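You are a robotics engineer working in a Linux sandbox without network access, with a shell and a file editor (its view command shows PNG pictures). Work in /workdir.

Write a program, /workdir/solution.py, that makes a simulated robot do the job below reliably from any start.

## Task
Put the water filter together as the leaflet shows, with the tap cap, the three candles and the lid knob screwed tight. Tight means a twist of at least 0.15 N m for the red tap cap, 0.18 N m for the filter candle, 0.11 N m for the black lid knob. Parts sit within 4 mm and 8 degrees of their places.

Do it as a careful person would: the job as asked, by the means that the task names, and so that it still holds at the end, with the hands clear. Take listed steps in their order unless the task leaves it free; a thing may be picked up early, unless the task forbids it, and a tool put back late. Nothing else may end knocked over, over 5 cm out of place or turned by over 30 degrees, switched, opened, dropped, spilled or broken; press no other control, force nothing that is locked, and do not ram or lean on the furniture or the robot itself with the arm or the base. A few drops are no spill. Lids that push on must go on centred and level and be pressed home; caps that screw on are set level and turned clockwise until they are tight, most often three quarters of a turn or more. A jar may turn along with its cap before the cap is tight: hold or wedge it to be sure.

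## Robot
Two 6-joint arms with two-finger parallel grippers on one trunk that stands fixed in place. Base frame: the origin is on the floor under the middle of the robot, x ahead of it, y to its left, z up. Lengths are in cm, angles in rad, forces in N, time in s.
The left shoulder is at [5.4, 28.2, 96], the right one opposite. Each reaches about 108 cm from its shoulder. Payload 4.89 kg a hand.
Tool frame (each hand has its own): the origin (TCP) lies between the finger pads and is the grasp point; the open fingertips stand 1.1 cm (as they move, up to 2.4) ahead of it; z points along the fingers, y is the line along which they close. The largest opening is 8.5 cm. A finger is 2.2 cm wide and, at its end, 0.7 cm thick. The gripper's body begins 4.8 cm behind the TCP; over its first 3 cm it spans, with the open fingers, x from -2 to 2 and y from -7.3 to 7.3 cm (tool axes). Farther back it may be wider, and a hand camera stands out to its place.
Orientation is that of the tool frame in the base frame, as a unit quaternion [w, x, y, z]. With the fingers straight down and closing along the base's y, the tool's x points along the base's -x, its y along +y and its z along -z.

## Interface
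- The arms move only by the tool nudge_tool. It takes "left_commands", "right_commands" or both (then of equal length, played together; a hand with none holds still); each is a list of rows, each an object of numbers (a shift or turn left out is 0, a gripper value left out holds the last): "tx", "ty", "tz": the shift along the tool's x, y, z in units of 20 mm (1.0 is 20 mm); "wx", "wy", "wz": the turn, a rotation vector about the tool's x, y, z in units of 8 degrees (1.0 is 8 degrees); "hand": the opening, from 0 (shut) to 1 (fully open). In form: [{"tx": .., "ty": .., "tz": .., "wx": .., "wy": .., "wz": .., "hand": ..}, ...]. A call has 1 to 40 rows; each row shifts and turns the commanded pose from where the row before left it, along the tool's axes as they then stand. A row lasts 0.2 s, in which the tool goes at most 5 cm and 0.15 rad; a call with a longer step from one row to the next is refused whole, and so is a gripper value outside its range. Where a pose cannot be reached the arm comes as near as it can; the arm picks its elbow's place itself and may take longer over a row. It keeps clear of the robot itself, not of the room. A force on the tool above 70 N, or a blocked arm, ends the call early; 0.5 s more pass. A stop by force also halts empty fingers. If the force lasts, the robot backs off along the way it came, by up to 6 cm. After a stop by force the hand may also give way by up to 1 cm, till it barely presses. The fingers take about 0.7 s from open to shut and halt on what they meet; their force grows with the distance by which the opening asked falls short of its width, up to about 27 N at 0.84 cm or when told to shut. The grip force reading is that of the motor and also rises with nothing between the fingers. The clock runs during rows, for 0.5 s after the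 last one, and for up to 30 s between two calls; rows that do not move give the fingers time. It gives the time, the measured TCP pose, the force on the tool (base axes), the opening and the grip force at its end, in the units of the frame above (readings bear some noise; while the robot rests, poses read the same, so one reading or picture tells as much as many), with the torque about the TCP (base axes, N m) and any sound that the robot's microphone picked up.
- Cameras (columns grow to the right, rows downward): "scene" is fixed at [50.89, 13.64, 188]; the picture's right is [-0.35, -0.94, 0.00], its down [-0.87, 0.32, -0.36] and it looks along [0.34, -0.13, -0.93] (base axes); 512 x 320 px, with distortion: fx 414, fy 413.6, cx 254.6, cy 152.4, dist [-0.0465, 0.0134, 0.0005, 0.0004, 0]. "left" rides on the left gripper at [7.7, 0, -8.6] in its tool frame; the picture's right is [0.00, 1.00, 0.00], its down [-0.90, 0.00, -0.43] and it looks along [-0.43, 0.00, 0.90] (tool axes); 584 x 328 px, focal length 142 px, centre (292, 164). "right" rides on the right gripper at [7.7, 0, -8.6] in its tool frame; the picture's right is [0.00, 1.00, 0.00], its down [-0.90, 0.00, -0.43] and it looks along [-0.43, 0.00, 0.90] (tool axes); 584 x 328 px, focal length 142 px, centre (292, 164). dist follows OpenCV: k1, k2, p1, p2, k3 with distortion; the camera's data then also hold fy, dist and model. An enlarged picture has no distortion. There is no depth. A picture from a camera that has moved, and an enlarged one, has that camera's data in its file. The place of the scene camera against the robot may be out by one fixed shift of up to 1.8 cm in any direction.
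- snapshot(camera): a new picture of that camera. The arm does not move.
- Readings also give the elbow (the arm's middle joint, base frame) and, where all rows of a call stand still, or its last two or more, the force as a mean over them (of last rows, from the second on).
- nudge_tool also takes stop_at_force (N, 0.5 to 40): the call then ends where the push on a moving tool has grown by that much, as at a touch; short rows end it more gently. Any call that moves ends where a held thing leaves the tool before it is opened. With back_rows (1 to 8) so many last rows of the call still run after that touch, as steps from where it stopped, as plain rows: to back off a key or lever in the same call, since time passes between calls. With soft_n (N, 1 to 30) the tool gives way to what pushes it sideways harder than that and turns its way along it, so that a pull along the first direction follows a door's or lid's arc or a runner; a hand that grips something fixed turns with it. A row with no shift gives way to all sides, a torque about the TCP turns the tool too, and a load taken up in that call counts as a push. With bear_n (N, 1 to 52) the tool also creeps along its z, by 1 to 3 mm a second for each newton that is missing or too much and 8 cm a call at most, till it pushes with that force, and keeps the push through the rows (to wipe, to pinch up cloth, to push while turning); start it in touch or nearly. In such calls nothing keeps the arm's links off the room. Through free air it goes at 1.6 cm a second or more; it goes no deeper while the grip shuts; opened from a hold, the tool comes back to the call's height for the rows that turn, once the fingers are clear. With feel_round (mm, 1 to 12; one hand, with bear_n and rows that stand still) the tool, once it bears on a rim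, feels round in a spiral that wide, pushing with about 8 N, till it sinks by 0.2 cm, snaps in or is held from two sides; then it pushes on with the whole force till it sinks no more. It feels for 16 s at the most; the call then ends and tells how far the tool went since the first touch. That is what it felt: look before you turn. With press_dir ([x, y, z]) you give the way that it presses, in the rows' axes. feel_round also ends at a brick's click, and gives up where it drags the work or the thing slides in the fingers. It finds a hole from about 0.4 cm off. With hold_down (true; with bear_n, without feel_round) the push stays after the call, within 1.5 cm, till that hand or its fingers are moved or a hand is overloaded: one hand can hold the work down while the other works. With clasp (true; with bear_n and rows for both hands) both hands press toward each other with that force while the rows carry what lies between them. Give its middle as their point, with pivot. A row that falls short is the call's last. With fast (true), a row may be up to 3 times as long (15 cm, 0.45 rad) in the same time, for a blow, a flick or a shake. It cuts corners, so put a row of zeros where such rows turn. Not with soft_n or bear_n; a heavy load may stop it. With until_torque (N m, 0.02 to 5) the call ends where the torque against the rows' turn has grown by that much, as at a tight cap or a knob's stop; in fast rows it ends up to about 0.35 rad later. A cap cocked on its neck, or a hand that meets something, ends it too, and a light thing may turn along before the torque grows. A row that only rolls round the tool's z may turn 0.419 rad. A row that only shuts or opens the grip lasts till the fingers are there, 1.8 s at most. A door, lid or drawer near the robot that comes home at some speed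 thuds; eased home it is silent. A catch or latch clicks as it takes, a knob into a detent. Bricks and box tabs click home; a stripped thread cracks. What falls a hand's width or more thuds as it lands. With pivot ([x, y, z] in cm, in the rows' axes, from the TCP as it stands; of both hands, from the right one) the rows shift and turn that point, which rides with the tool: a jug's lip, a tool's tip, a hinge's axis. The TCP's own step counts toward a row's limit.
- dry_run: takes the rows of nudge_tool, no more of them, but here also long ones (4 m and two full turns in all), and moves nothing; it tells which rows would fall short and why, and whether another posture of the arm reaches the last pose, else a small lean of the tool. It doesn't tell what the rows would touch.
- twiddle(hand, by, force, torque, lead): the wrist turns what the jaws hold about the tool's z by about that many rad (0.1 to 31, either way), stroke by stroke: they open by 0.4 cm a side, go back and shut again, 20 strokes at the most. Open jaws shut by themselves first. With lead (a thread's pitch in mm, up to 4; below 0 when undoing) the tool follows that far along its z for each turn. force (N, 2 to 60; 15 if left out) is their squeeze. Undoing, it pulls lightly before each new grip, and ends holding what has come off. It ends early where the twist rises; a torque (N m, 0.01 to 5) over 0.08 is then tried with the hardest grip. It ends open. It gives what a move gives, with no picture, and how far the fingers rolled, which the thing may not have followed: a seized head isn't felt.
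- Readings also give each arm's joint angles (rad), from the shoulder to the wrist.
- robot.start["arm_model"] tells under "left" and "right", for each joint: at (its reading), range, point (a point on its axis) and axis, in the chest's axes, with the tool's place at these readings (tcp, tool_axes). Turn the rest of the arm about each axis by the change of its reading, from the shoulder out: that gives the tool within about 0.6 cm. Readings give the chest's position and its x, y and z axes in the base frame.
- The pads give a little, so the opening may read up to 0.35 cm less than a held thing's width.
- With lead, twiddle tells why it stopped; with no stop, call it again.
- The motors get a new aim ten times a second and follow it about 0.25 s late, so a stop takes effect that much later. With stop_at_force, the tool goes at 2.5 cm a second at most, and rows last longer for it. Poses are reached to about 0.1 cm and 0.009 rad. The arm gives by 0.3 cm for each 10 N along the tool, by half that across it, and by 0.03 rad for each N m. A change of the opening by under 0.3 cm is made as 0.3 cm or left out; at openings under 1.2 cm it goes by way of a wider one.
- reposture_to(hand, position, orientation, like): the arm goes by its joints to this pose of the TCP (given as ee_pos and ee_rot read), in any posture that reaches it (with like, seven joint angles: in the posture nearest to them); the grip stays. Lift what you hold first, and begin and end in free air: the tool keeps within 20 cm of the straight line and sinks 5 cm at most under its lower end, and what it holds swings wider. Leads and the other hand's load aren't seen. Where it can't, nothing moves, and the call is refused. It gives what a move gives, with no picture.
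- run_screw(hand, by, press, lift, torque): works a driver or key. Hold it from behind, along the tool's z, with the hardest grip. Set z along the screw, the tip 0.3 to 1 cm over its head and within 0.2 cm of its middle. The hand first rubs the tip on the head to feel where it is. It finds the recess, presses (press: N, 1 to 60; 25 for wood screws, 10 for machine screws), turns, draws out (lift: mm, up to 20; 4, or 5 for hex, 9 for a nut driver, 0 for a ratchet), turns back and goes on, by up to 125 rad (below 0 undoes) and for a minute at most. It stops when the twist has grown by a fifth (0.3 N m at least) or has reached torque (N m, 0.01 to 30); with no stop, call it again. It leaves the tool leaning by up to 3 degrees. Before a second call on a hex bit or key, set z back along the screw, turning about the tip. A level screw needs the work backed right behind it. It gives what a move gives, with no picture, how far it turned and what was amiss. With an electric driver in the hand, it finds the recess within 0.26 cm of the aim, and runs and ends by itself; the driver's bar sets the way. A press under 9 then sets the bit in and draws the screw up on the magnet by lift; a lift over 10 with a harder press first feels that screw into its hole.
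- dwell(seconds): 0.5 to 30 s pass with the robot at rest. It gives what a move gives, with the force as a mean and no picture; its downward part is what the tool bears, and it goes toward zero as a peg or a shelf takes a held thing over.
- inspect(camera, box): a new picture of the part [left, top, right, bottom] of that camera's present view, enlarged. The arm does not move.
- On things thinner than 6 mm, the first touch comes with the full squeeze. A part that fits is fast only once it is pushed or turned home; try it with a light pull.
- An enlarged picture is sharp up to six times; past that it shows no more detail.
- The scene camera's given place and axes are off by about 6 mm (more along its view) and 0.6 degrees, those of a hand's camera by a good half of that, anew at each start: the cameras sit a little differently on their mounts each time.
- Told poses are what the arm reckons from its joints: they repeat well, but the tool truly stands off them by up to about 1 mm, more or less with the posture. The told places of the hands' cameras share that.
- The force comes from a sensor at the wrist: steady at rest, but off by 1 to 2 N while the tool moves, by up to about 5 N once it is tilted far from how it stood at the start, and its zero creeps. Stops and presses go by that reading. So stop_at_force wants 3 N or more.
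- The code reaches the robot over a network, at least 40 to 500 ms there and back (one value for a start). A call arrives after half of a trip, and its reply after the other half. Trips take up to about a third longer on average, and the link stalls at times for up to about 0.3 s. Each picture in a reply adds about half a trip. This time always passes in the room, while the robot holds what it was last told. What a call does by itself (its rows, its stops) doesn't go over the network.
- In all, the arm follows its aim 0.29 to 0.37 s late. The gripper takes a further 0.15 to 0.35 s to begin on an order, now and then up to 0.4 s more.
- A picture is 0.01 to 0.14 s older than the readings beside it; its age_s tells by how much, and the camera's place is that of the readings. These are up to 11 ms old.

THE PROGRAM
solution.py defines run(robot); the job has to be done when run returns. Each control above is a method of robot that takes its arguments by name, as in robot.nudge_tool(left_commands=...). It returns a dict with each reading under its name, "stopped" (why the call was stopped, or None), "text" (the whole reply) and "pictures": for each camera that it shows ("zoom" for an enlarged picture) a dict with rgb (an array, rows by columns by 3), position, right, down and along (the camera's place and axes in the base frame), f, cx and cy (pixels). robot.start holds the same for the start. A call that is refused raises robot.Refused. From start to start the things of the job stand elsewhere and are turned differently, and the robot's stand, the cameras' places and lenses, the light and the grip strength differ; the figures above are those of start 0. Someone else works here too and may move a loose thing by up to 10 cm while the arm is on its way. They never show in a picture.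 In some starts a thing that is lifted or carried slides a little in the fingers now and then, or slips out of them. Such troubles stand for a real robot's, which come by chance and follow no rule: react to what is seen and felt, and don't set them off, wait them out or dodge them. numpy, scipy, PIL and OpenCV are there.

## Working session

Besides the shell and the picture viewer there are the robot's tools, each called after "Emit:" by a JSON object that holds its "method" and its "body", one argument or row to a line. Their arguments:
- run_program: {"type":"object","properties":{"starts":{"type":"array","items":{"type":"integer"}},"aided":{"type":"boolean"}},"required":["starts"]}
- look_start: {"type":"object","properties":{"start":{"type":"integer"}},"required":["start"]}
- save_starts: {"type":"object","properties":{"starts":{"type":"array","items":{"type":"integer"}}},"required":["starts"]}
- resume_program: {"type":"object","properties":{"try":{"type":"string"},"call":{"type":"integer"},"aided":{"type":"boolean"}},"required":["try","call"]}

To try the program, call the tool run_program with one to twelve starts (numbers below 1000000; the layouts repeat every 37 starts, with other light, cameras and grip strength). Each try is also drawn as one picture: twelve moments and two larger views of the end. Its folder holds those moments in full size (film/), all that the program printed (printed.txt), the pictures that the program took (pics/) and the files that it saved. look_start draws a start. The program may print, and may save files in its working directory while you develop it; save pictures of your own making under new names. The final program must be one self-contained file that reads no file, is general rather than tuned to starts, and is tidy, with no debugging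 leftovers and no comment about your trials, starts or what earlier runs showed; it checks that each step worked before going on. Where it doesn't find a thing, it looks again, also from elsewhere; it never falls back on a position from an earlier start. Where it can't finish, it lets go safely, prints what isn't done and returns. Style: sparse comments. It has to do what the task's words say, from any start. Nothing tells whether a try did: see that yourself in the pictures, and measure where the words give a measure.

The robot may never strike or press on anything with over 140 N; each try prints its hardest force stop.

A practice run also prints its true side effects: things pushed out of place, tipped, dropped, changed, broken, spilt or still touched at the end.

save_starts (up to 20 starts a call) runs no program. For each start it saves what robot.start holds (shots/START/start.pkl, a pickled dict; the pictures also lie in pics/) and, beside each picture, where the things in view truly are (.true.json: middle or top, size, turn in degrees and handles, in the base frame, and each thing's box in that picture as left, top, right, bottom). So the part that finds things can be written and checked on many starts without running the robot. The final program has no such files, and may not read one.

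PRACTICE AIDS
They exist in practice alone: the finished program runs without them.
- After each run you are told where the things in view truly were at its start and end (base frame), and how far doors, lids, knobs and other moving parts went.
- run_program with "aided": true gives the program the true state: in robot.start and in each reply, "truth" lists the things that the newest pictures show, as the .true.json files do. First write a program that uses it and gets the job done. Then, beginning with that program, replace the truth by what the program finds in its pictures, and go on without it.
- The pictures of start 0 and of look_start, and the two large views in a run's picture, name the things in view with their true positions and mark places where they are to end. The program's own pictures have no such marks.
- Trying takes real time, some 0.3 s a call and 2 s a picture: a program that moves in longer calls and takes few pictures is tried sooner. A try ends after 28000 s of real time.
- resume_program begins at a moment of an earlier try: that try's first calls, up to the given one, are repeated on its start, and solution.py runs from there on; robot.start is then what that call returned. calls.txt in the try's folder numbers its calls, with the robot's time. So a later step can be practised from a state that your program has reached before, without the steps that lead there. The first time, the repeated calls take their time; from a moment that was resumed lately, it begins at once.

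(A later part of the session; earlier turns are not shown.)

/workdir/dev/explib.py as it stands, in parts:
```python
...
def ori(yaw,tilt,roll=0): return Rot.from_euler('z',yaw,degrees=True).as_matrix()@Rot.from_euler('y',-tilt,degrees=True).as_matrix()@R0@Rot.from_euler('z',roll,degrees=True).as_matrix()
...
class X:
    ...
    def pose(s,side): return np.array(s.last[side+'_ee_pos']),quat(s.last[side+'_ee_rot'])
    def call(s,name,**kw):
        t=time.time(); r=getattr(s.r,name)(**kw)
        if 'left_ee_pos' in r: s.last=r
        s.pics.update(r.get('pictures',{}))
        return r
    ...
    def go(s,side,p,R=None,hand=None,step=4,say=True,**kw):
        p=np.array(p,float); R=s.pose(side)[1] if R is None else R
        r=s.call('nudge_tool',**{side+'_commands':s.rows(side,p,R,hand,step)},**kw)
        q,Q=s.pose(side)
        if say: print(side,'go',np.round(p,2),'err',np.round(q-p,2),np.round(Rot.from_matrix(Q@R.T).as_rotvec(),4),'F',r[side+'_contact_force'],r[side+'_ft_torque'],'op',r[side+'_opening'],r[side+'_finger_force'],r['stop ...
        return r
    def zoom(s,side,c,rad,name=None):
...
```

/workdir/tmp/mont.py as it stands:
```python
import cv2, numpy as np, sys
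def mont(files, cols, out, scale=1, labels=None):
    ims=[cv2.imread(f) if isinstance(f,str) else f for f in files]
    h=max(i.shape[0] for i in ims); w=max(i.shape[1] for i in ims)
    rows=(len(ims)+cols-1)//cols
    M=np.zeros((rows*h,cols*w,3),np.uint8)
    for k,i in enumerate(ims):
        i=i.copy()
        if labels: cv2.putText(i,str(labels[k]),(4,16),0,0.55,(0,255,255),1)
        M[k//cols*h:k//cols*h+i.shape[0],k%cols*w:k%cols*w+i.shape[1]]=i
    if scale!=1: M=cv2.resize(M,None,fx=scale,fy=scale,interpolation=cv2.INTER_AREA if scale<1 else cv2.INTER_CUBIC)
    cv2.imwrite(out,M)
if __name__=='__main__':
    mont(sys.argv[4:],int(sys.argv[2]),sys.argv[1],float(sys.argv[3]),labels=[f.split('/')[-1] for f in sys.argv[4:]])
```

```bash
cd /workdir; mkdir -p src; cat > dev/core0.py <<'E'
import numpy as np, cv2, pickle, glob, sys
from scipy.spatial.transform import Rotation as Rot
from scipy.optimize import least_squares
sys.path.insert(0,'/workdir/tmp')
from mont import mont
UP=np.array([0,0,1.])
class View:
    def __init__(s,pic):
        s.pic=pic; s.tp=np.array(pic['position'],float); A=np.array([pic['right'],pic['down'],pic['along']],float).T
        u,_,v=np.linalg.svd(A); s.tA=u@v; s.f=pic['f']; s.c=np.array([pic['cx'],pic['cy']]); s.rgb=pic['rgb']
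        s.img=cv2.GaussianBlur(np.sqrt(s.rgb.astype('f4')+6),(0,0),1.0); s.mount(np.zeros(9))
    def mount(s,m):
        s.pos=s.tp+s.tA@m[:3]; s.A=s.tA@Rot.from_rotvec(m[3:6]).as_matrix(); s.k=1+m[6]; s.o=m[7:9]
    def project(s,P):
        d=(P-s.pos)@s.A; return s.c+s.o+s.f*s.k*d[...,:2]/np.maximum(d[...,2:],.1)
    def sample(s,uv):
        sh=uv.shape[:-1]; uv=uv.reshape(sh[0],-1,2).astype('f4')
        return cv2.remap(s.img,uv[...,0],uv[...,1],cv2.INTER_LINEAR,borderMode=cv2.BORDER_REPLICATE).reshape(*sh,3)
def hidden(P,C,prof):
    prof=np.array(prof,float); D=C-P; L=np.linalg.norm(D,axis=1)[:,None]; D=D/L
    r0,z0,r1,z1=prof[:-1,0],prof[:-1,1],prof[1:,0],prof[1:,1]
    flat=np.abs(z1-z0)<1e-6; k=(r1-r0)/np.where(flat,1,z1-z0)
    px,py,pz=P.T[...,None]; dx,dy,dz=D.T[...,None]
    t=(z0-pz)/np.where(np.abs(dz)<1e-9,1e-9,dz); r=np.hypot(px+t*dx,py+t*dy)
    hit=flat&(t>.06)&(t<L)&((r-r0)*(r-r1)<0)
    q=r0+k*(pz-z0); a=dx*dx+dy*dy-(k*dz)**2; b=px*dx+py*dy-q*k*dz; c=px*px+py*py-q*q
    disc=b*b-a*c; root=np.sqrt(np.maximum(disc,0)); a=np.where(np.abs(a)<1e-9,1e-9,a)
    for t in ((-b+root)/a,(-b-root)/a):
        z=pz+t*dz; hit|=~flat&(disc>0)&(t>.06)&(t<L)&((z-z0)*(z-z1)<0)
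    return hit.any(1)
E
cat > dev/dims.py <<'E'
from core0 import *
import json
# dims: name -> (params, profile function, extra rims)
M={
'pin':(dict(r=.6,h=3.4,c=.1),lambda r,h,c:([(0,0),(r-c,0),(r,c),(r,h-c),(r-c,h),(0,h)],[])),
'cap':(dict(r=1.53,h=3.,c=.15,cz=.2),lambda r,h,c,cz:([(0,0),(r,0),(r,h-cz),(r-c,h),(0,h)],[])),
'knob':(dict(r=1.6,h=2.5,c=.3,cz=.3),lambda r,h,c,cz:([(0,0),(r,0),(r,h-cz),(r-c,h),(0,h)],[])),
'candle':(dict(r=1.75,rb=1.77,hb=1.6,h=7.2,c=.35,cz=.6),lambda r,rb,hb,h,c,cz:([(0,0),(rb,0),(rb,hb),(r,hb),(r,h-cz),(r-c,h),(0,h)],[])),
'cart':(dict(r=2.25,h=6.75,c=.1,a=1.4,b=5.3),lambda r,h,c,a,b:([(0,0),(r,0),(r,a),(r,b),(r,h-c),(r-c,h),(0,h)],[])),
'washer':(dict(r=1.58,ri=.7,a=1.3,h=1.8),lambda r,ri,a,h:([(ri,a),(r,a),(r,h),(ri,h),(ri,a)],[])),
'ring':(dict(r=7.9,ri=7.1,h=.9),lambda r,ri,h:([(ri,0),(r,0),(r,h),(ri,h),(ri,0)],[])),
'clear':(dict(r=7.5,ri=7.25,h=10),lambda r,ri,h:([(ri,0),(r,0),(r,h),(ri,h),(ri,0)],[])),
'sieve':(dict(rs=7.0,a=1.4,r=7.8,h=1.8,ri=6.65,fl=.3,rp=.75,hp=1.8),lambda rs,a,r,h,ri,fl,rp,hp:([(0,0),(rs,0),(rs,a),(r,a),(r,h),(ri,h),(ri,fl),(rp,fl),(rp,hp),(0,hp)],[])),
'lid':(dict(rs=6.5,a=.6,r=7.8,b=.85,rb=1.3,c=1.5,d=2.8,rp=.38,h=4.2),lambda rs,a,r,b,rb,c,d,rp,h:([(0,0),(rs,0),(rs,a),(r,a),(r,b),(rb,c),(rb,d),(rp,d),(rp,h),(0,h)],[])),
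'plate':(dict(rs=7.1,a=.8,r=7.9,b=1.2,rc=7.0,h=2.85,rt=6.85,ht=3.,ri=6.55,fl=1.2),lambda rs,a,r,b,rc,h,rt,ht,ri,fl:([(0,0),(rs,0),(rs,a),(r,a),(r,b),(rc,b),(rc,h),(rt,ht),(ri,ht),(ri,fl),(0,fl)],[])),
'tank':(dict(rb=8.,a=2.7,b=3.,r=7.5,h=12.5,ri=7.3,fl=3.3,so=2.75,si=2.45,sh=4.1),lambda rb,a,b,r,h,ri,fl,so,si,sh:([(0,0),(rb,0),(rb,a),(r,b),(r,h),(ri,h),(ri,fl),(so,fl),(so,sh),(si,sh),(si,fl),(0,fl)],[])),
'tap':(dict(r=1.1,a=3.8,h=6.8,c=.1,rm=.8,ri=.68,cz=.15),lambda r,a,h,c,rm,ri,cz:([(0,a),(r,a),(r,h-c),(r-c,h),(rm,h),(ri,h-cz),(ri,a+.3),(0,a+.3)],[])),
}
def kind(n): return {'lidboss':'lid','seat':'tank'}.get(n,n.rstrip('012'))
def inst(n): return {'lidboss':'lid','seat':'tank'}.get(n,n)
def samples(view,prof,c,clear=False):
    """(vertex a, vertex b, mix, angle) of the visible edge points"""
    C=view.pos-c; prof=np.array(prof); S=[]
    for i,(r,z) in enumerate(prof):
        if r>0 and not(i==len(prof)-1):
            n=int(np.clip(r*view.f/np.linalg.norm(C)*6.28/8,16,120)); S+=[(i,i,0,a) for a in np.arange(n)*2*np.pi/n]
        if i and prof[i-1][0]==r and r>0 and z-prof[i-1][1]>.35 and np.hypot(*C[:2])>r*1.1:
            b=np.arctan2(C[1],C[0]); d=np.arccos(r/np.hypot(*C[:2])); n=int(np.clip((z-prof[i-1][1])*view.f/np.linalg.norm(C)/8,2,30))
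            S+=[(i-1,i,m,b+s*d) for m in (np.arange(n)+.5)/n for s in (-1,1)]
    S=np.array(S); P=points(S,prof); sil=S[:,0]!=S[:,1]
    T=np.where(sil[:,None],UP,np.c_[-np.sin(S[:,3]),np.cos(S[:,3]),0*S[:,3]])
    Q=P.copy(); Q[sil,:2]*=1.002
    ok=~hidden(Q,C,prof) if not clear else np.ones(len(P),bool)
    uv=view.project(P+c); t=view.project(P+c+.01*T)-uv; t/=np.linalg.norm(t,axis=1)[:,None]+1e-9
    ok&=(uv>4).all(1)&(uv<[580,324]).all(1)
    return S[ok],uv[ok],np.c_[t[:,1],-t[:,0]][ok]
def points(S,prof):
    prof=np.array(prof); rz=prof[S[:,0].astype(int)]*(1-S[:,2:3])+prof[S[:,1].astype(int)]*S[:,2:3]
    return np.c_[rz[:,0]*np.cos(S[:,3]),rz[:,0]*np.sin(S[:,3]),rz[:,1]]
def match(view,uv,n,K):
    s=np.arange(-K-1,K+1.01,.5); t=np.c_[-n[:,1],n[:,0]]
    I=sum(view.sample(uv[:,None]+s[None,:,None]*n[:,None]+o*t[:,None]) for o in (-2,0,2))/3
    g=np.linalg.norm(I[:,2:]-I[:,:-2],axis=2); s=s[1:-1]
    peak=(g[:,1:-1]>=g[:,2:])&(g[:,1:-1]>=g[:,:-2]); sc=peak*g[:,1:-1]/(g[:,1:-1]+.4)*np.exp(-.5*(s[1:-1]/(K*.6))**2)
    j=sc.argmax(1)+1; i=np.arange(len(j)); a,b,c=g[i,j-1],g[i,j],g[i,j+1]
    d=s[j]+.25*(a-c)/np.minimum(a-2*b+c,-1e-6)
    return d,np.where(sc.max(1)>0,b*b/(b*b+.3**2),0)
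def load(d):
    V=[]
    for f in sorted(glob.glob(d+'/*.pkl')):
        n,side,_=f.split('/')[-1][:-4].split('_'); V.append((n,side,View(pickle.load(open(f,'rb'))),f.split('/')[-1][:-4]))
    return V
def truth(s):
    P={}; cnt={}
    for t in json.load(open(f'shots/{s}/pics/000_scene.true.json'))['things']:
        n=t['name']; k='tank' if 'lower' in n else 'clear' if 'clear' in n else 'cart' if 'cart' in n else n.split()[-1]
        c=np.array([*t['centre'][:2],74.])
        if k in('washer','candle'): cnt[k]=cnt.get(k,-1)+1; k+=str(cnt[k])
        if k=='tank':
            a=np.radians(t['yaw']+90); u=np.array([np.cos(a),np.sin(a),0]); c=c+2.5*u; P['tap']=c-11.9*u
        P[k]=c
    return P
def draw(v,prof,c,clear=False,z=1):
    im=cv2.resize((255*(v.rgb[...,::-1]/255.)**.7).astype('u1'),None,fx=z,fy=z,interpolation=cv2.INTER_CUBIC)
    for p in samples(v,prof,c,clear)[1]: cv2.circle(im,(int(((p[0]+.5)*z-.5)*16),int(((p[1]+.5)*z-.5)*16)),12,(255,0,255),-1,cv2.LINE_AA,4)
    return im
E
cat > dev/dims_fit.py <<'E'
from dims import *
V=load('runs/006_start14'); P=truth(14); P0={k:v.copy() for k,v in P.items()}
par={k:dict(v[0]) for k,v in M.items()}
mounts={'l':np.zeros(9),'r':np.zeros(9)}
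def prof(k,p=None): return M[k][1](**(p or par[k]))[0]
def assoc(K):
    A=[]
    for n,side,v,_ in V:
        v.mount(mounts[side]); S,uv,nn=samples(v,prof(kind(n)),P[inst(n)],n=='clear')
        if len(S)<10: continue
        d,w=match(v,uv,nn,max(3,K*v.f/np.linalg.norm(v.pos-P[inst(n)]))); A.append((n,side,v,S,uv+d[:,None]*nn,nn,w))
    return A
def solve(A,dims,intr):
    names=sorted({(inst(a[0])) for a in A}); keys=[(k,q) for k in par for q in par[k]] if dims else []
    x0=np.r_[mounts['l'],mounts['r'],np.concatenate([P[n][:2] for n in names]),[par[k][q] for k,q in keys]]
    def put(x):
        mounts['l'],mounts['r']=x[:9].copy(),x[9:18].copy()
        for i,n in enumerate(names): P[n][:2]=x[18+2*i:20+2*i]
        for i,(k,q) in enumerate(keys): par[k][q]=x[18+2*len(names)+i]
    def res(x):
        put(x); R=[]
        for n,side,v,S,uv,nn,w in A:
            v.mount(mounts[side]); R.append(w*((v.project(points(S,prof(kind(n)))+P[inst(n)])-uv)*nn).sum(1))
        R.append((x-x0)*3); R.append(np.r_[x[6:9],x[15:18]]*(0 if intr else 1e4))
        return np.concatenate(R)
    x=x0.copy()
    for it in range(3):
        r=res(x); J=np.array([(res(x+1e-5*e)-r)/1e-5 for e in np.eye(len(x))]).T
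        W=1/(1+(r/ (2 if not dims else 1))**2); W[-len(x)-6:]=1
        x=x-np.linalg.solve(J.T@(J*W[:,None]),J.T@(W*r))
    r=res(x); return np.median(np.abs(r))
np.set_printoptions(precision=4,suppress=True,linewidth=200)
for K,dims,intr in [(.6,0,0),(.5,0,0),(.4,0,0),(.3,0,0),(.2,0,0),(.2,1,0),(.15,1,0),(.1,1,1),(.1,1,1),(.06,1,1)]:
    print(K,solve(assoc(K),dims,intr),mounts['l'],mounts['r'])
for k in par: print(k,{q:round(float(v),3) for q,v in par[k].items()})
print({k:np.round(P[k]-P0[k],2)[:2].tolist() for k in P})
pickle.dump((par,mounts,P),open('tmp/dims.pkl','wb'))
E
time python3 dev/dims_fit.py
```

```text
0.6 1.2109188757194236 [-0.0807  0.0445 -0.0431 -0.0001 -0.0012  0.0019 -0.      0.      0.    ] [ 0.1488  0.0418 -0.0883  0.0045 -0.0012  0.0027 -0.     -0.      0.    ]
0.5 0.8049952823501887 [-0.1411  0.086  -0.0176  0.0005 -0.0014  0.0035 -0.     -0.     -0.    ] [ 0.2323  0.0384 -0.1208  0.0053 -0.0023  0.0034  0.     -0.     -0.    ]
0.4 0.692565218830517 [-0.1532  0.0884  0.0057  0.0006 -0.0019  0.0039  0.     -0.     -0.    ] [ 0.262   0.022  -0.1318  0.0052 -0.0028  0.0036  0.0001 -0.     -0.    ]
0.3 0.6254393048448744 [-0.152   0.0754  0.0173  0.0003 -0.0024  0.0038  0.     -0.     -0.    ] [ 0.2743  0.013  -0.1311  0.0051 -0.0029  0.0036  0.     -0.     -0.    ]
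0.2 0.5469737467260076 [-0.147   0.062   0.0208 -0.0001 -0.0026  0.0038  0.     -0.      0.    ] [ 0.2808  0.0123 -0.1306  0.0051 -0.0029  0.0035  0.     -0.     -0.    ]
0.2 0.3174132478468848 [-0.155   0.0436 -0.0374 -0.0017 -0.003   0.0034  0.     -0.     -0.    ] [ 0.2846  0.0032 -0.1232  0.0049 -0.0027  0.0035  0.0001 -0.     -0.    ]
0.15 0.28559021246272304 [-0.1591  0.0422 -0.0511 -0.0019 -0.003   0.0033  0.     -0.     -0.    ] [ 0.2872 -0.0065 -0.1199  0.0047 -0.0027  0.0034  0.0002 -0.     -0.    ]
0.1 0.2726874984391937 [-0.1865  0.035  -0.0618 -0.0018 -0.0032  0.0034  0.0005 -0.7626 -0.2243] [ 0.2721 -0.0083 -0.1409  0.0047 -0.0027  0.0034  0.0013 -0.6546 -0.0776]
0.1 0.26743169933432076 [-0.1953  0.0319 -0.0639 -0.0018 -0.0032  0.0034  0.0006 -0.9407 -0.2862] [ 0.2678 -0.0069 -0.1422  0.0048 -0.0028  0.0034  0.0014 -0.9383 -0.1232]
0.06 0.26794812085054825 [-0.1979  0.0306 -0.0597 -0.0018 -0.0032  0.0034  0.0005 -0.974  -0.3014] [ 0.2705 -0.0089 -0.1386  0.0047 -0.0028  0.0034  0.0013 -1.0024 -0.1646]
pin {'r': 0.6, 'h': 3.385, 'c': 0.121}
cap {'r': 1.55, 'h': 3.036, 'c': 0.152, 'cz': 0.157}
knob {'r': 1.602, 'h': 2.477, 'c': 0.277, 'cz': 0.298}
candle {'r': 1.8, 'rb': 1.802, 'hb': 1.79, 'h': 6.89, 'c': 0.303, 'cz': 0.734}
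cart {'r': 2.25, 'h': 6.737, 'c': 0.154, 'a': 1.555, 'b': 5.158}
washer {'r': 1.595, 'ri': 0.685, 'a': 1.335, 'h': 1.797}
ring {'r': 7.905, 'ri': 7.162, 'h': 0.85}
clear {'r': 7.498, 'ri': 7.187, 'h': 9.964}
sieve {'rs': 6.899, 'a': 1.382, 'r': 7.798, 'h': 1.762, 'ri': 6.633, 'fl': 0.309, 'rp': 0.784, 'hp': 1.759}
lid {'rs': 6.5, 'a': 0.681, 'r': 7.799, 'b': 0.922, 'rb': 1.297, 'c': 1.583, 'd': 2.778, 'rp': 0.324, 'h': 4.184}
plate {'rs': 6.892, 'a': 0.781, 'r': 7.889, 'b': 1.286, 'rc': 7.071, 'h': 2.881, 'rt': 6.88, 'ht': 3.084, 'ri': 6.583, 'fl': 1.281}
tank {'rb': 7.954, 'a': 2.515, 'b': 2.986, 'r': 7.443, 'h': 12.481, 'ri': 7.231, 'fl': 3.37, 'so': 2.683, 'si': 2.349, 'sh': 4.475}
tap {'r': 1.093, 'a': 4.078, 'h': 6.973, 'c': 0.107, 'rm': 0.752, 'ri': 0.663, 'cz': 0.12}
{'tap': [-0.16, 0.05], 'tank': [-0.12, 0.04], 'pin': [-0.11, 0.07], 'cart': [-0.04, 0.02], 'plate': [-0.17, -0.01], 'washer0': [-0.17, -0.02], 'washer1': [-0.12, -0.05], 'washer2': [-0.17, -0.07], 'ring': [-0.16, -0.0], 'clear': [-0.09, 0.03], 'sieve': [-0.12, 0.03], 'lid': [-0.08, -0.08], 'cap': [-0.11, 0.0], 'candle0': [-0.04, 0.04], 'candle1': [-0.12, 0.08], 'candle2': [-0.1, 0.1], 'knob': [-0.08, 0.11]}
real	0m16.381s
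user	0m19.083s
sys	0m0.380s
```

```bash
cd /workdir; cat > dev/dims_show.py <<'E'
from dims import *
V=load('runs/006_start14'); par,mounts,P=pickle.load(open('tmp/dims.pkl','rb'))
ims=[];L=[]
for n,side,v,f in V:
    if f in sys.argv[1:]:
        v.mount(mounts[side]); ims.append(draw(v,M[kind(n)][1](**par[kind(n)])[0],P[inst(n)],n=='clear')); L.append(f)
mont(ims,3,'tmp/m1.png',labels=L)
E
python3 dev/dims_show.py candle0_r_38 candle0_r_45 cap_r_42 cart_r_48 clear_r_85 knob_r_70 lidboss_l_07 plate_l_27 seat_r_63 tap_r_57 tap_l_28 washer2_l_19 sieve_r_71 ring_l_13 pin_r_41
```

```text
(no output)
```

View /workdir/tmp/m1.png

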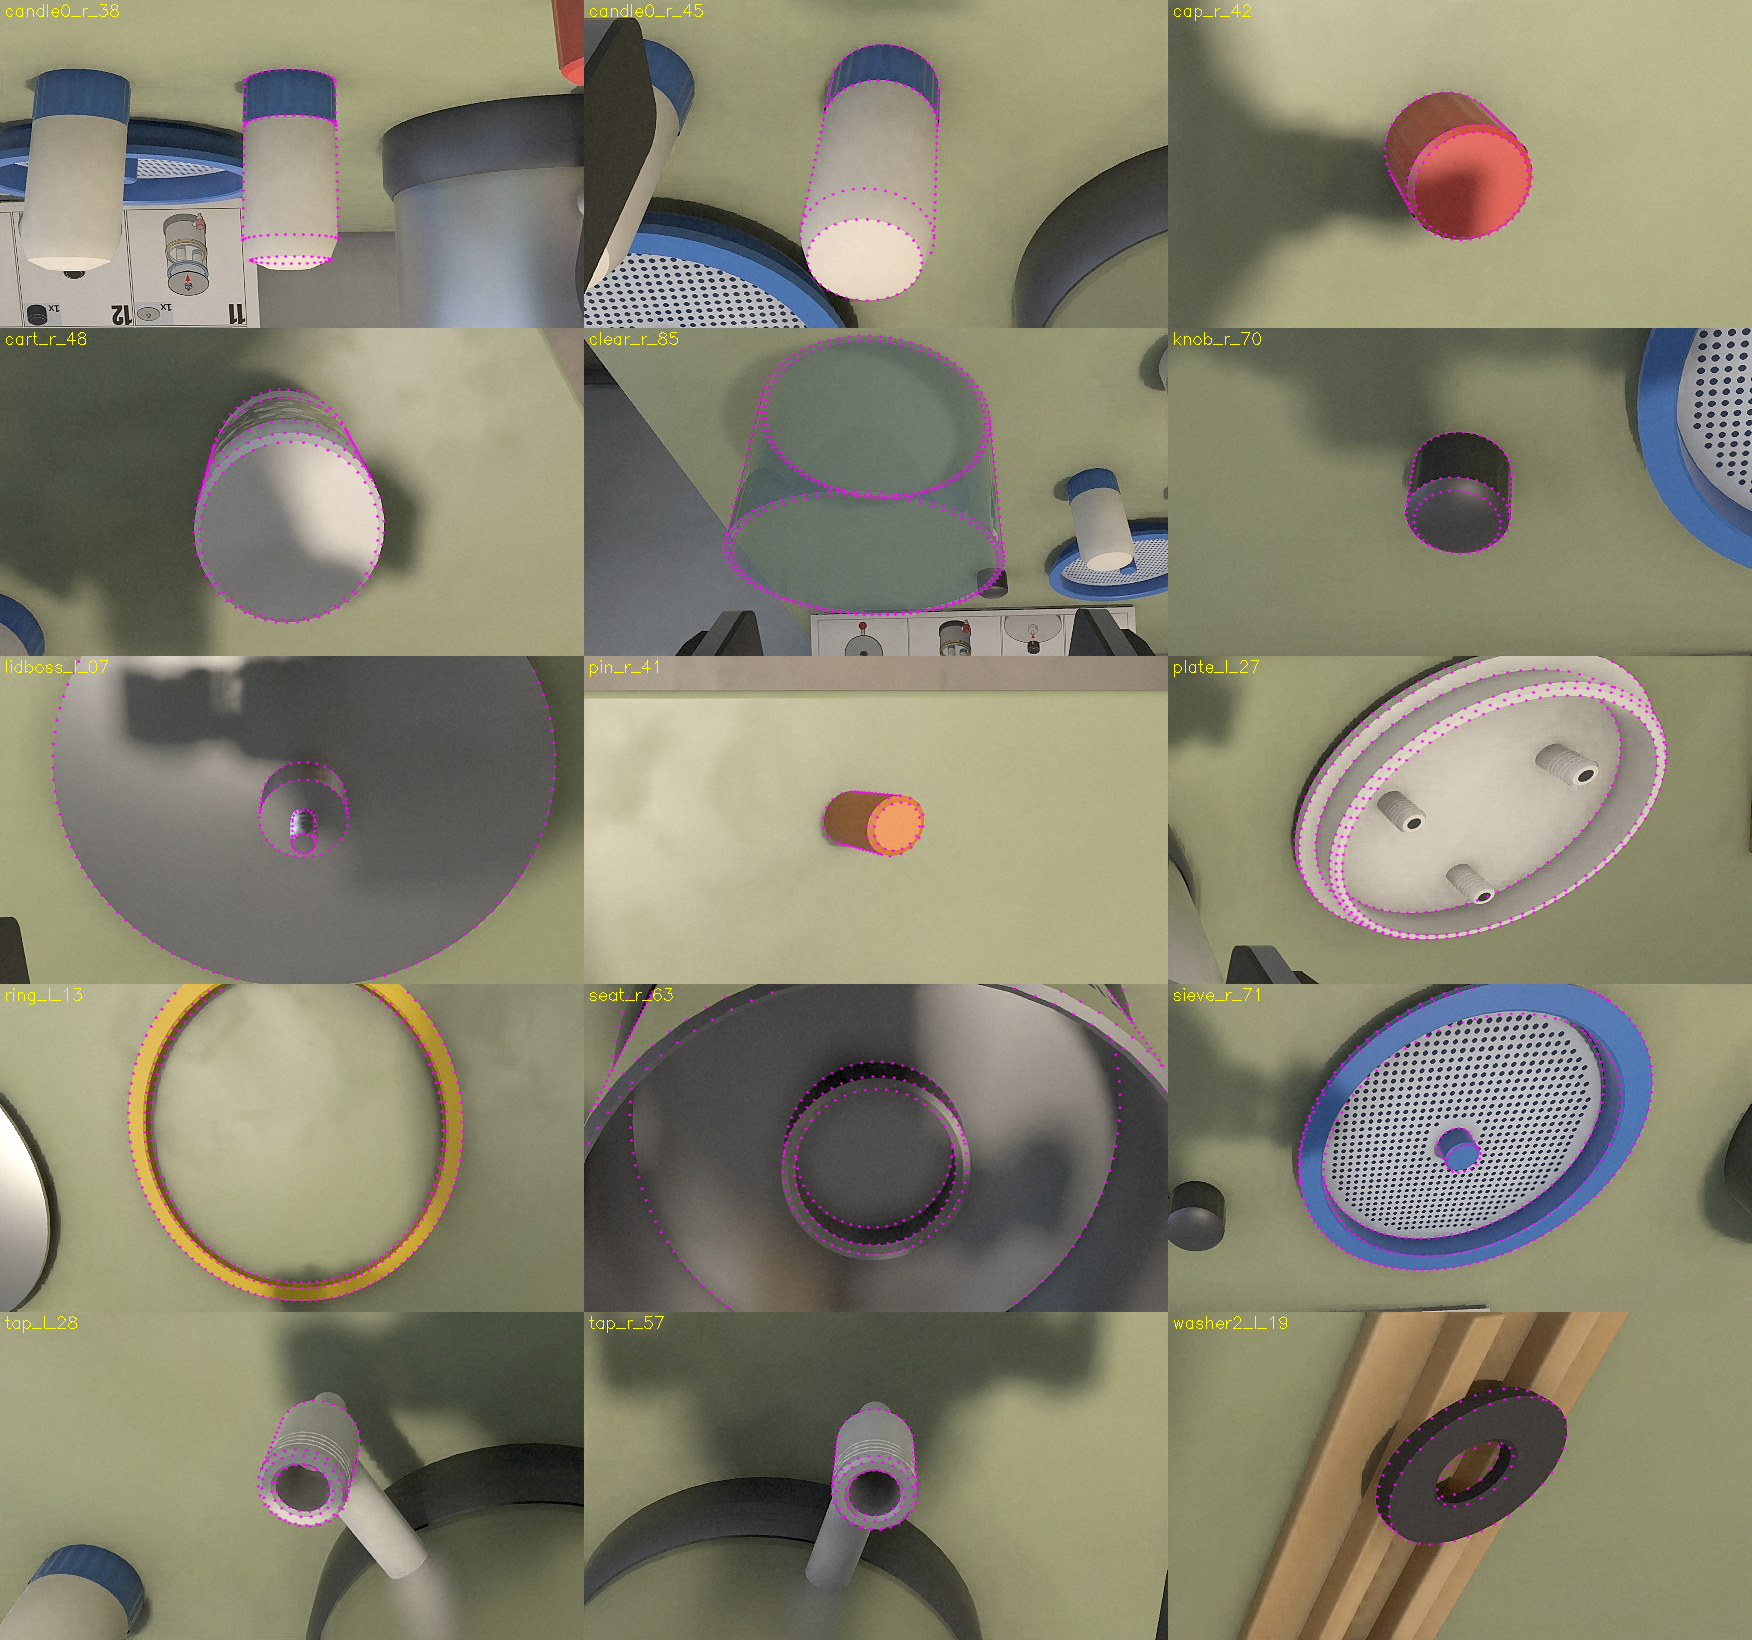

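```bash
cd /workdir; cat > dev/e4.py <<'E'
def run(robot):
    x=X(robot)
    x.go('left',[62,14,100],ori(90,0),say=False)
    x.go('right',[62,-14,96],ori(90,55),say=False)
    for h in (1.,.5,0.):
        x.call('nudge_tool',left_commands=[{'hand':h}])
        x.zoom('right',[62,14,106],11,'gx_r_%d'%(h*10))
    x.go('left',[62,14,100],ori(0,0),hand=.5,say=False)
    x.zoom('right',[60,14,108],14,'gy_r_5')
    x.go('right',[60,-35,105],ori(0,0),say=False)
    x.go('left',[72,38,85],ori(0,0),hand=0.,say=False)
    x.go('left',[72,38,78],ori(0,0))
    def show(r): print('   ',r['left_ee_pos'],r['left_contact_force'],r.get('left_mean force'),r['left_ft_torque'],r['stopped'],r['clock'])
    for stp in (.5,.1,.05):
        r=x.call('nudge_tool',left_commands=[{'tz':stp/2}]*int(2/stp),stop_at_force=4); print('step',stp); show(r)
        show(x.call('dwell',seconds=1))
        show(x.call('nudge_tool',left_commands=[{'tz':-.5}]))
        x.go('left',[72,38,78])
    print(r['text'])
    r=x.call('nudge_tool',left_commands=[{}]*10,bear_n=8); show(r); print(r['text'])
    r=x.call('nudge_tool',left_commands=[{}]*10,bear_n=20); show(r)
    show(x.call('dwell',seconds=1))
    show(x.call('nudge_tool',left_commands=[{'tz':-1}]))
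    x.go('left',[72,38,80],ori(0,30))
    x.go('left',[72,38,77.5],ori(0,30))
    R=x.pose('left')[1]
    r=x.call('nudge_tool',left_commands=[{}]*10,bear_n=8,press_dir=list(R.T@[0,0,-1.])); show(r)
    x.go('left',[72,38,80],ori(0,0),hand=.5)
    x.go('left',[72,38,78],ori(0,0))
    r=x.call('nudge_tool',left_commands=[{}]*10,bear_n=3); show(r)
    x.go('left',[72,38,80],ori(0,0),hand=1.)
    x.go('left',[72,38,77],ori(0,0))
    r=x.call('nudge_tool',left_commands=[{}]*10,bear_n=3); show(r)
    x.go('left',[72,38,90],ori(0,0))
E
cat dev/explib.py dev/e4.py > solution.py
```

```text
(no output)
```

Emit:
{"method": "run_program", "body": {
  "starts": [14],
  "aided": true
}}

```text
start 14: the program ran to its end; ended at 79 s after 39 calls; force stops 0; side effects: none; picture: runs/007_start14/film.png
truly, at the start (base frame, cm): steel lower tank middle [86.5, -1.7, 80.2], turned -89.0 degrees; orange valve pin middle [61.6, -4.4, 75.7], turned -79.0 degrees; mineral cartridge middle [66.9, -28.6, 77.4], turned -96.0 degrees; candle plate middle [94.0, 19.2, 75.6], turned -100.0 degrees; black washer middle [102.8, 35.3, 75.5], turned -85.0 degrees; black washer middle [96.3, 34.7, 75.5], turned -85.0 degrees; black washer middle [89.9, 34.1, 75.5], turned -85.0 degrees; yellow sealing ring middle [72.5, 38.1, 74.4], turned -76.0 degrees; clear upper tank middle [73.3, -47.0, 79.0], turned -120.0 degrees; blue sieve middle [91.5, -23.3, 74.9], turned -86.0 degrees; steel lid middle [74.3, 17.7, 76.1], turned -87.0 degrees; red tap cap middle [68.2, -5.1, 75.5], turned -109.0 degrees; filter candle middle [79.0, -14.2, 77.6], turned -122.0 degrees; filter candle middle [78.8, -22.4, 77.6], turned -118.0 degrees; filter candle middle [78.8, -31.0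, 77.6], turned -85.0 degrees; black lid knob middle [95.6, -36.5, 75.2], turned -96.0 degrees
truly, at the end (base frame, cm): steel lower tank middle [86.5, -1.7, 80.2], turned -89.0 degrees; orange valve pin middle [61.6, -4.4, 75.7], turned -79.0 degrees; mineral cartridge middle [66.9, -28.6, 77.4], turned -96.0 degrees; candle plate middle [94.0, 19.2, 75.6], turned -100.0 degrees; black washer middle [102.8, 35.3, 75.5], turned -85.0 degrees; black washer middle [96.3, 34.7, 75.5], turned -85.0 degrees; black washer middle [89.9, 34.1, 75.5], turned -85.0 degrees; yellow sealing ring middle [75.6, 44.8, 74.4], turned -76.0 degrees; clear upper tank middle [73.3, -47.0, 79.0], turned -120.0 degrees; blue sieve middle [91.5, -23.3, 74.9], turned -86.0 degrees; steel lid middle [74.3, 17.7, 76.1], turned -87.0 degrees; red tap cap middle [68.2, -5.1, 75.5], turned -109.0 degrees; filter candle middle [79.0, -14.2, 77.6], turned -122.0 degrees; filter candle middle [78.8, -22.4, 77.6], turned -118.0 degrees; filter candle middle [78.8, -31.0, 77.6], turned -85.0 degrees; black lid knob middle [95.6, -36.5, 75.2], turned -96.0 degrees
 now lies on the row's line, as far along as the tool got
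    [72.02, 37.94, 77.22] [-2.3, 0.3, 6.5] [-1.7, -0.01, 5.79] [-0.03, -0.02, 0.0] None 52.3
clock: 52.3
left_ee_pos: [72.02, 37.94, 77.22]
left_ee_rot: [0.002, 0.003, 1.0, 0.002]
left_contact_force: [-2.3, 0.3, 6.5]
left_mean force: [-1.7, -0.01, 5.79]
left_ft_torque: [-0.03, -0.02, 0.0]
left_opening: 0.0
left_finger_force: 18.2
left_joint angles: [-0.141, 0.684, 0.0, 1.667, 2.353, 1.574, -0.147]
left_elbow: [32.7, 45.11, 128.9]
right_ee_pos: [59.98, -35.04, 105.01]
right_ee_rot: [-0.001, -0.001, 1.0, -0.001]
right_contact_force: [0.5, -0.1, -0.2]
right_mean force: [0.26, -0.09, -0.11]
right_ft_torque: [0.01, 0.07, 0.0]
right_opening: 8.5
right_finger_force: 0.1
right_joint angles: [-0.12, 0.11, 0.0, 1.693, 1.801, 1.573, -0.12]
right_elbow: [10.71, -41.89, 138.2]
left joints allow a turn about the tool's z of: [2.793, -3.142]
chest position: [-0.03, -0.02, 96.02]
chest axes: [[1.0, 0.0, 0.0002], [0.0, 1.0, 0.0001], [-0.0002, -0.0001, 1.0]]
    [72.02, 37.94, 77.21] [-5.6, -0.1, 20.5] [-5.39, -0.31, 18.99] [-0.01, 0.15, 0.02] None 55.4
    [72.02, 37.94, 77.21] [-5.8, -0.4, 20.0] [-5.66, -0.37, 20.09] [0.03, 0.11, 0.01] None 57.4
    [72.0, 37.96, 78.31] [0.1, -0.5, -0.5] None [0.08, 0.03, -0.01] None 58.6
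left go [72. 38. 80.] err [0.02 0.04 0.07] [ 0.0005  0.006  -0.0019] F [-1.1, -0.3, -0.2] [0.0, -0.22, -0.02] op 0.0 19.8 None t 60.4
left go [72.  38.  77.5] err [ 0.   -0.05  0.  ] [ 0.0004 -0.0047  0.0063] F [-1.4, -0.8, -0.2] [0.07, -0.25, 0.02] op 0.0 20.1 None t 61.7
    [72.0, 37.96, 77.46] [-2.6, -0.5, 6.5] [-2.78, -0.6, 7.53] [0.02, -0.26, -0.01] None 64.8
left go [72. 38. 80.] err [-0.04 -0.03 -0.34] [ 0.     0.    -0.002] F [0.3, 0.4, 0.0] [-0.04, 0.05, -0.02] op 4.29 0.0 None t 66.6
left go [72. 38. 78.] err [ 0.    0.06 -0.01] [ 0.     0.    -0.002] F [-0.1, -0.1, 0.3] [0.02, -0.01, 0.01] op 4.29 0.0 None t 67.9
    [72.02, 38.07, 76.82] [-0.3, 0.1, 0.1] [-0.12, 0.12, 0.09] [-0.01, -0.05, 0.01] None 70.9
left go [72. 38. 80.] err [ 0.03 -0.05 -0.01] [ 0.     0.004 -0.002] F [-0.4, 0.3, 0.0] [-0.05, -0.05, 0.0] op 8.5 0.0 None t 72.8
left go [72. 38. 77.] err [-0.03  0.01 -0.02] [ 0.     0.002 -0.002] F [-0.2, -0.1, -0.4] [0.01, -0.03, -0.01] op 8.5 0.1 None t 74.0
    [72.02, 38.03, 75.82] [0.0, -0.1, 0.1] [-0.16, -0.02, 0.08] [0.01, 0.0, 0.02] None 77.0
left go [72. 38. 90.] err [-0.03  0.    0.04] [ 0.    -0.006  0.008] F [-0.6, 0.0, -0.4] [0.0, -0.09, -0.01] op 8.5 0.1 None t 78.9
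```

```bash
cd /workdir; d=$(ls -d runs/* | tail -1); cat $d/printed.txt | grep -v -e '^right_' -e chest -e elbow; cat > dev/grip_rect.py <<E
from core0 import *
par,mounts,P=pickle.load(open('tmp/dims.pkl','rb'))
ims=[]
for f,ax in (('gx_r_10',0),('gx_r_5',0),('gx_r_0',0),('gy_r_5',0)):
    v=View(pickle.load(open('$d/'+f+'.pkl','rb'))); v.mount(mounts['r']); s=24
    r0,r1,z0,z1=(-9,9,-4,24) if f[1]=='x' else (-13,6,-4,24)
    r,z=np.meshgrid(np.arange(r0,r1,1/s),np.arange(z1,z0,-1/s))
    uv=v.project(np.stack([62+r,14+0*r,100+z],-1)).astype('f4')
    im=cv2.remap(np.ascontiguousarray(v.rgb[...,::-1]),uv[...,0],uv[...,1],cv2.INTER_CUBIC); im=(255*(im/255.)**.5).astype('u1'); o=im.copy()
    for a in range(r0,r1,2): cv2.line(o,(int((a-r0)*s),0),(int((a-r0)*s),9999),(255,0,255),1); [cv2.putText(i,str(a),(int((a-r0)*s)+2,12),0,.4,(0,255,255)) for i in (im,o)]
    for a in range(z0,z1,2): cv2.line(o,(0,int((z1-a)*s)),(9999,int((z1-a)*s)),(255,0,255),1); [cv2.putText(i,str(a),(2,int((z1-a)*s)-2),0,.4,(0,255,255)) for i in (im,o)]
    ims.append(cv2.addWeighted(im,.7,o,.3,0))
mont(ims,4,'tmp/m1.png')
E
python3 dev/grip_rect.py
```

```text
left go [72. 38. 78.] err [-0.02  0.03 -0.03] [ 0.006  0.    -0.006] F [-0.3, -0.5, 0.4] [0.05, -0.04, 0.0] op 0.0 20.0 None t 25.8
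step 0.5
    [71.97, 38.07, 77.23] [-0.1, -0.2, 0.1] None [0.03, -0.02, 0.0] stopped in row 4 (left hand): the force on the tool changed by as much as was asked; the commanded pose now lies on the row's line, as far along as the tool got 27.5
    [71.98, 38.08, 77.23] [0.0, -0.4, -0.1] [-0.35, -0.33, 0.33] [0.06, 0.0, 0.0] None 29.5
    [71.98, 38.07, 78.17] [-0.3, -0.1, -0.4] None [0.02, -0.04, -0.01] None 30.8
left go [72. 38. 78.] err [ 0.   -0.04  0.04] [-0.    -0.002 -0.   ] F [-0.4, -0.2, 0.1] [0.01, -0.06, 0.0] op 0.0 20.5 None t 32.0
step 0.1
    [72.01, 37.97, 77.24] [0.1, 0.0, 0.4] None [0.0, 0.01, 0.0] stopped in row 12 (left hand): the force on the tool changed by as much as was asked; the commanded pose now lies on the row's line, as far along as the tool got 35.4
    [72.01, 37.97, 77.24] [-0.2, 0.4, 0.5] [-0.2, 0.21, 0.61] [-0.05, -0.03, 0.01] None 37.4
    [71.99, 37.96, 78.17] [-0.3, 0.4, -0.8] None [-0.04, -0.03, -0.01] None 38.6
left go [72. 38. 78.] err [0.01 0.05 0.09] [0. 0. 0.] F [-0.4, -0.1, -0.7] [0.03, -0.07, -0.01] op 0.0 20.3 None t 39.8
step 0.05
    [72.04, 38.04, 77.25] [-0.2, 0.0, 0.5] None [0.0, -0.03, 0.0] stopped in row 19 (left hand): the force on the tool changed by as much as was asked; the commanded pose now lies on the row's line, as far along as the tool got 44.6
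    [72.05, 38.04, 77.25] [-0.2, 0.1, 0.3] [-0.16, -0.11, 0.49] [-0.01, -0.03, 0.0] None 46.6
    [72.01, 38.05, 78.19] [0.1, 0.2, -1.2] None [-0.03, 0.0, -0.02] None 47.9
left go [72. 38. 78.] err [ 0.04 -0.04  0.03] [-0.    -0.002 -0.   ] F [0.4, 0.0, -0.3] [-0.01, 0.06, 0.0] op 0.0 19.9 None t 49.2
clock: 44.6
left_ee_pos: [72.04, 38.04, 77.25]
left_ee_rot: [0.002, 0.003, 1.0, 0.002]
left_contact_force: [-0.2, 0.0, 0.5]
left_ft_torque: [0.0, -0.03, 0.0]
left_opening: 0.0
left_finger_force: 19.8
left_joint angles: [-0.143, 0.682, 0.0, 1.667, 2.353, 1.574, -0.148]
left joints allow a turn about the tool's z of: [2.793, -3.142]
stopped in row 19 (left hand): the force on the tool changed by as much as was asked; the commanded pose now lies on the row's line, as far along as the tool got
    [72.02, 37.94, 77.22] [-2.3, 0.3, 6.5] [-1.7, -0.01, 5.79] [-0.03, -0.02, 0.0] None 52.3
clock: 52.3
left_ee_pos: [72.02, 37.94, 77.22]
left_ee_rot: [0.002, 0.003, 1.0, 0.002]
left_contact_force: [-2.3, 0.3, 6.5]
left_mean force: [-1.7, -0.01, 5.79]
left_ft_torque: [-0.03, -0.02, 0.0]
left_opening: 0.0
left_finger_force: 18.2
left_joint angles: [-0.141, 0.684, 0.0, 1.667, 2.353, 1.574, -0.147]
left joints allow a turn about the tool's z of: [2.793, -3.142]
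    [72.02, 37.94, 77.21] [-5.6, -0.1, 20.5] [-5.39, -0.31, 18.99] [-0.01, 0.15, 0.02] None 55.4
    [72.02, 37.94, 77.21] [-5.8, -0.4, 20.0] [-5.66, -0.37, 20.09] [0.03, 0.11, 0.01] None 57.4
    [72.0, 37.96, 78.31] [0.1, -0.5, -0.5] None [0.08, 0.03, -0.01] None 58.6
left go [72. 38. 80.] err [0.02 0.04 0.07] [ 0.0005  0.006  -0.0019] F [-1.1, -0.3, -0.2] [0.0, -0.22, -0.02] op 0.0 19.8 None t 60.4
left go [72.  38.  77.5] err [ 0.   -0.05  0.  ] [ 0.0004 -0.0047  0.0063] F [-1.4, -0.8, -0.2] [0.07, -0.25, 0.02] op 0.0 20.1 None t 61.7
    [72.0, 37.96, 77.46] [-2.6, -0.5, 6.5] [-2.78, -0.6, 7.53] [0.02, -0.26, -0.01] None 64.8
left go [72. 38. 80.] err [-0.04 -0.03 -0.34] [ 0.     0.    -0.002] F [0.3, 0.4, 0.0] [-0.04, 0.05, -0.02] op 4.29 0.0 None t 66.6
left go [72. 38. 78.] err [ 0.    0.06 -0.01] [ 0.     0.    -0.002] F [-0.1, -0.1, 0.3] [0.02, -0.01, 0.01] op 4.29 0.0 None t 67.9
    [72.02, 38.07, 76.82] [-0.3, 0.1, 0.1] [-0.12, 0.12, 0.09] [-0.01, -0.05, 0.01] None 70.9
left go [72. 38. 80.] err [ 0.03 -0.05 -0.01] [ 0.     0.004 -0.002] F [-0.4, 0.3, 0.0] [-0.05, -0.05, 0.0] op 8.5 0.0 None t 72.8
left go [72. 38. 77.] err [-0.03  0.01 -0.02] [ 0.     0.002 -0.002] F [-0.2, -0.1, -0.4] [0.01, -0.03, -0.01] op 8.5 0.1 None t 74.0
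    [72.02, 38.03, 75.82] [0.0, -0.1, 0.1] [-0.16, -0.02, 0.08] [0.01, 0.0, 0.02] None 77.0
left go [72. 38. 90.] err [-0.03  0.    0.04] [ 0.    -0.006  0.008] F [-0.6, 0.0, -0.4] [0.0, -0.09, -0.01] op 8.5 0.1 None t 78.9
```

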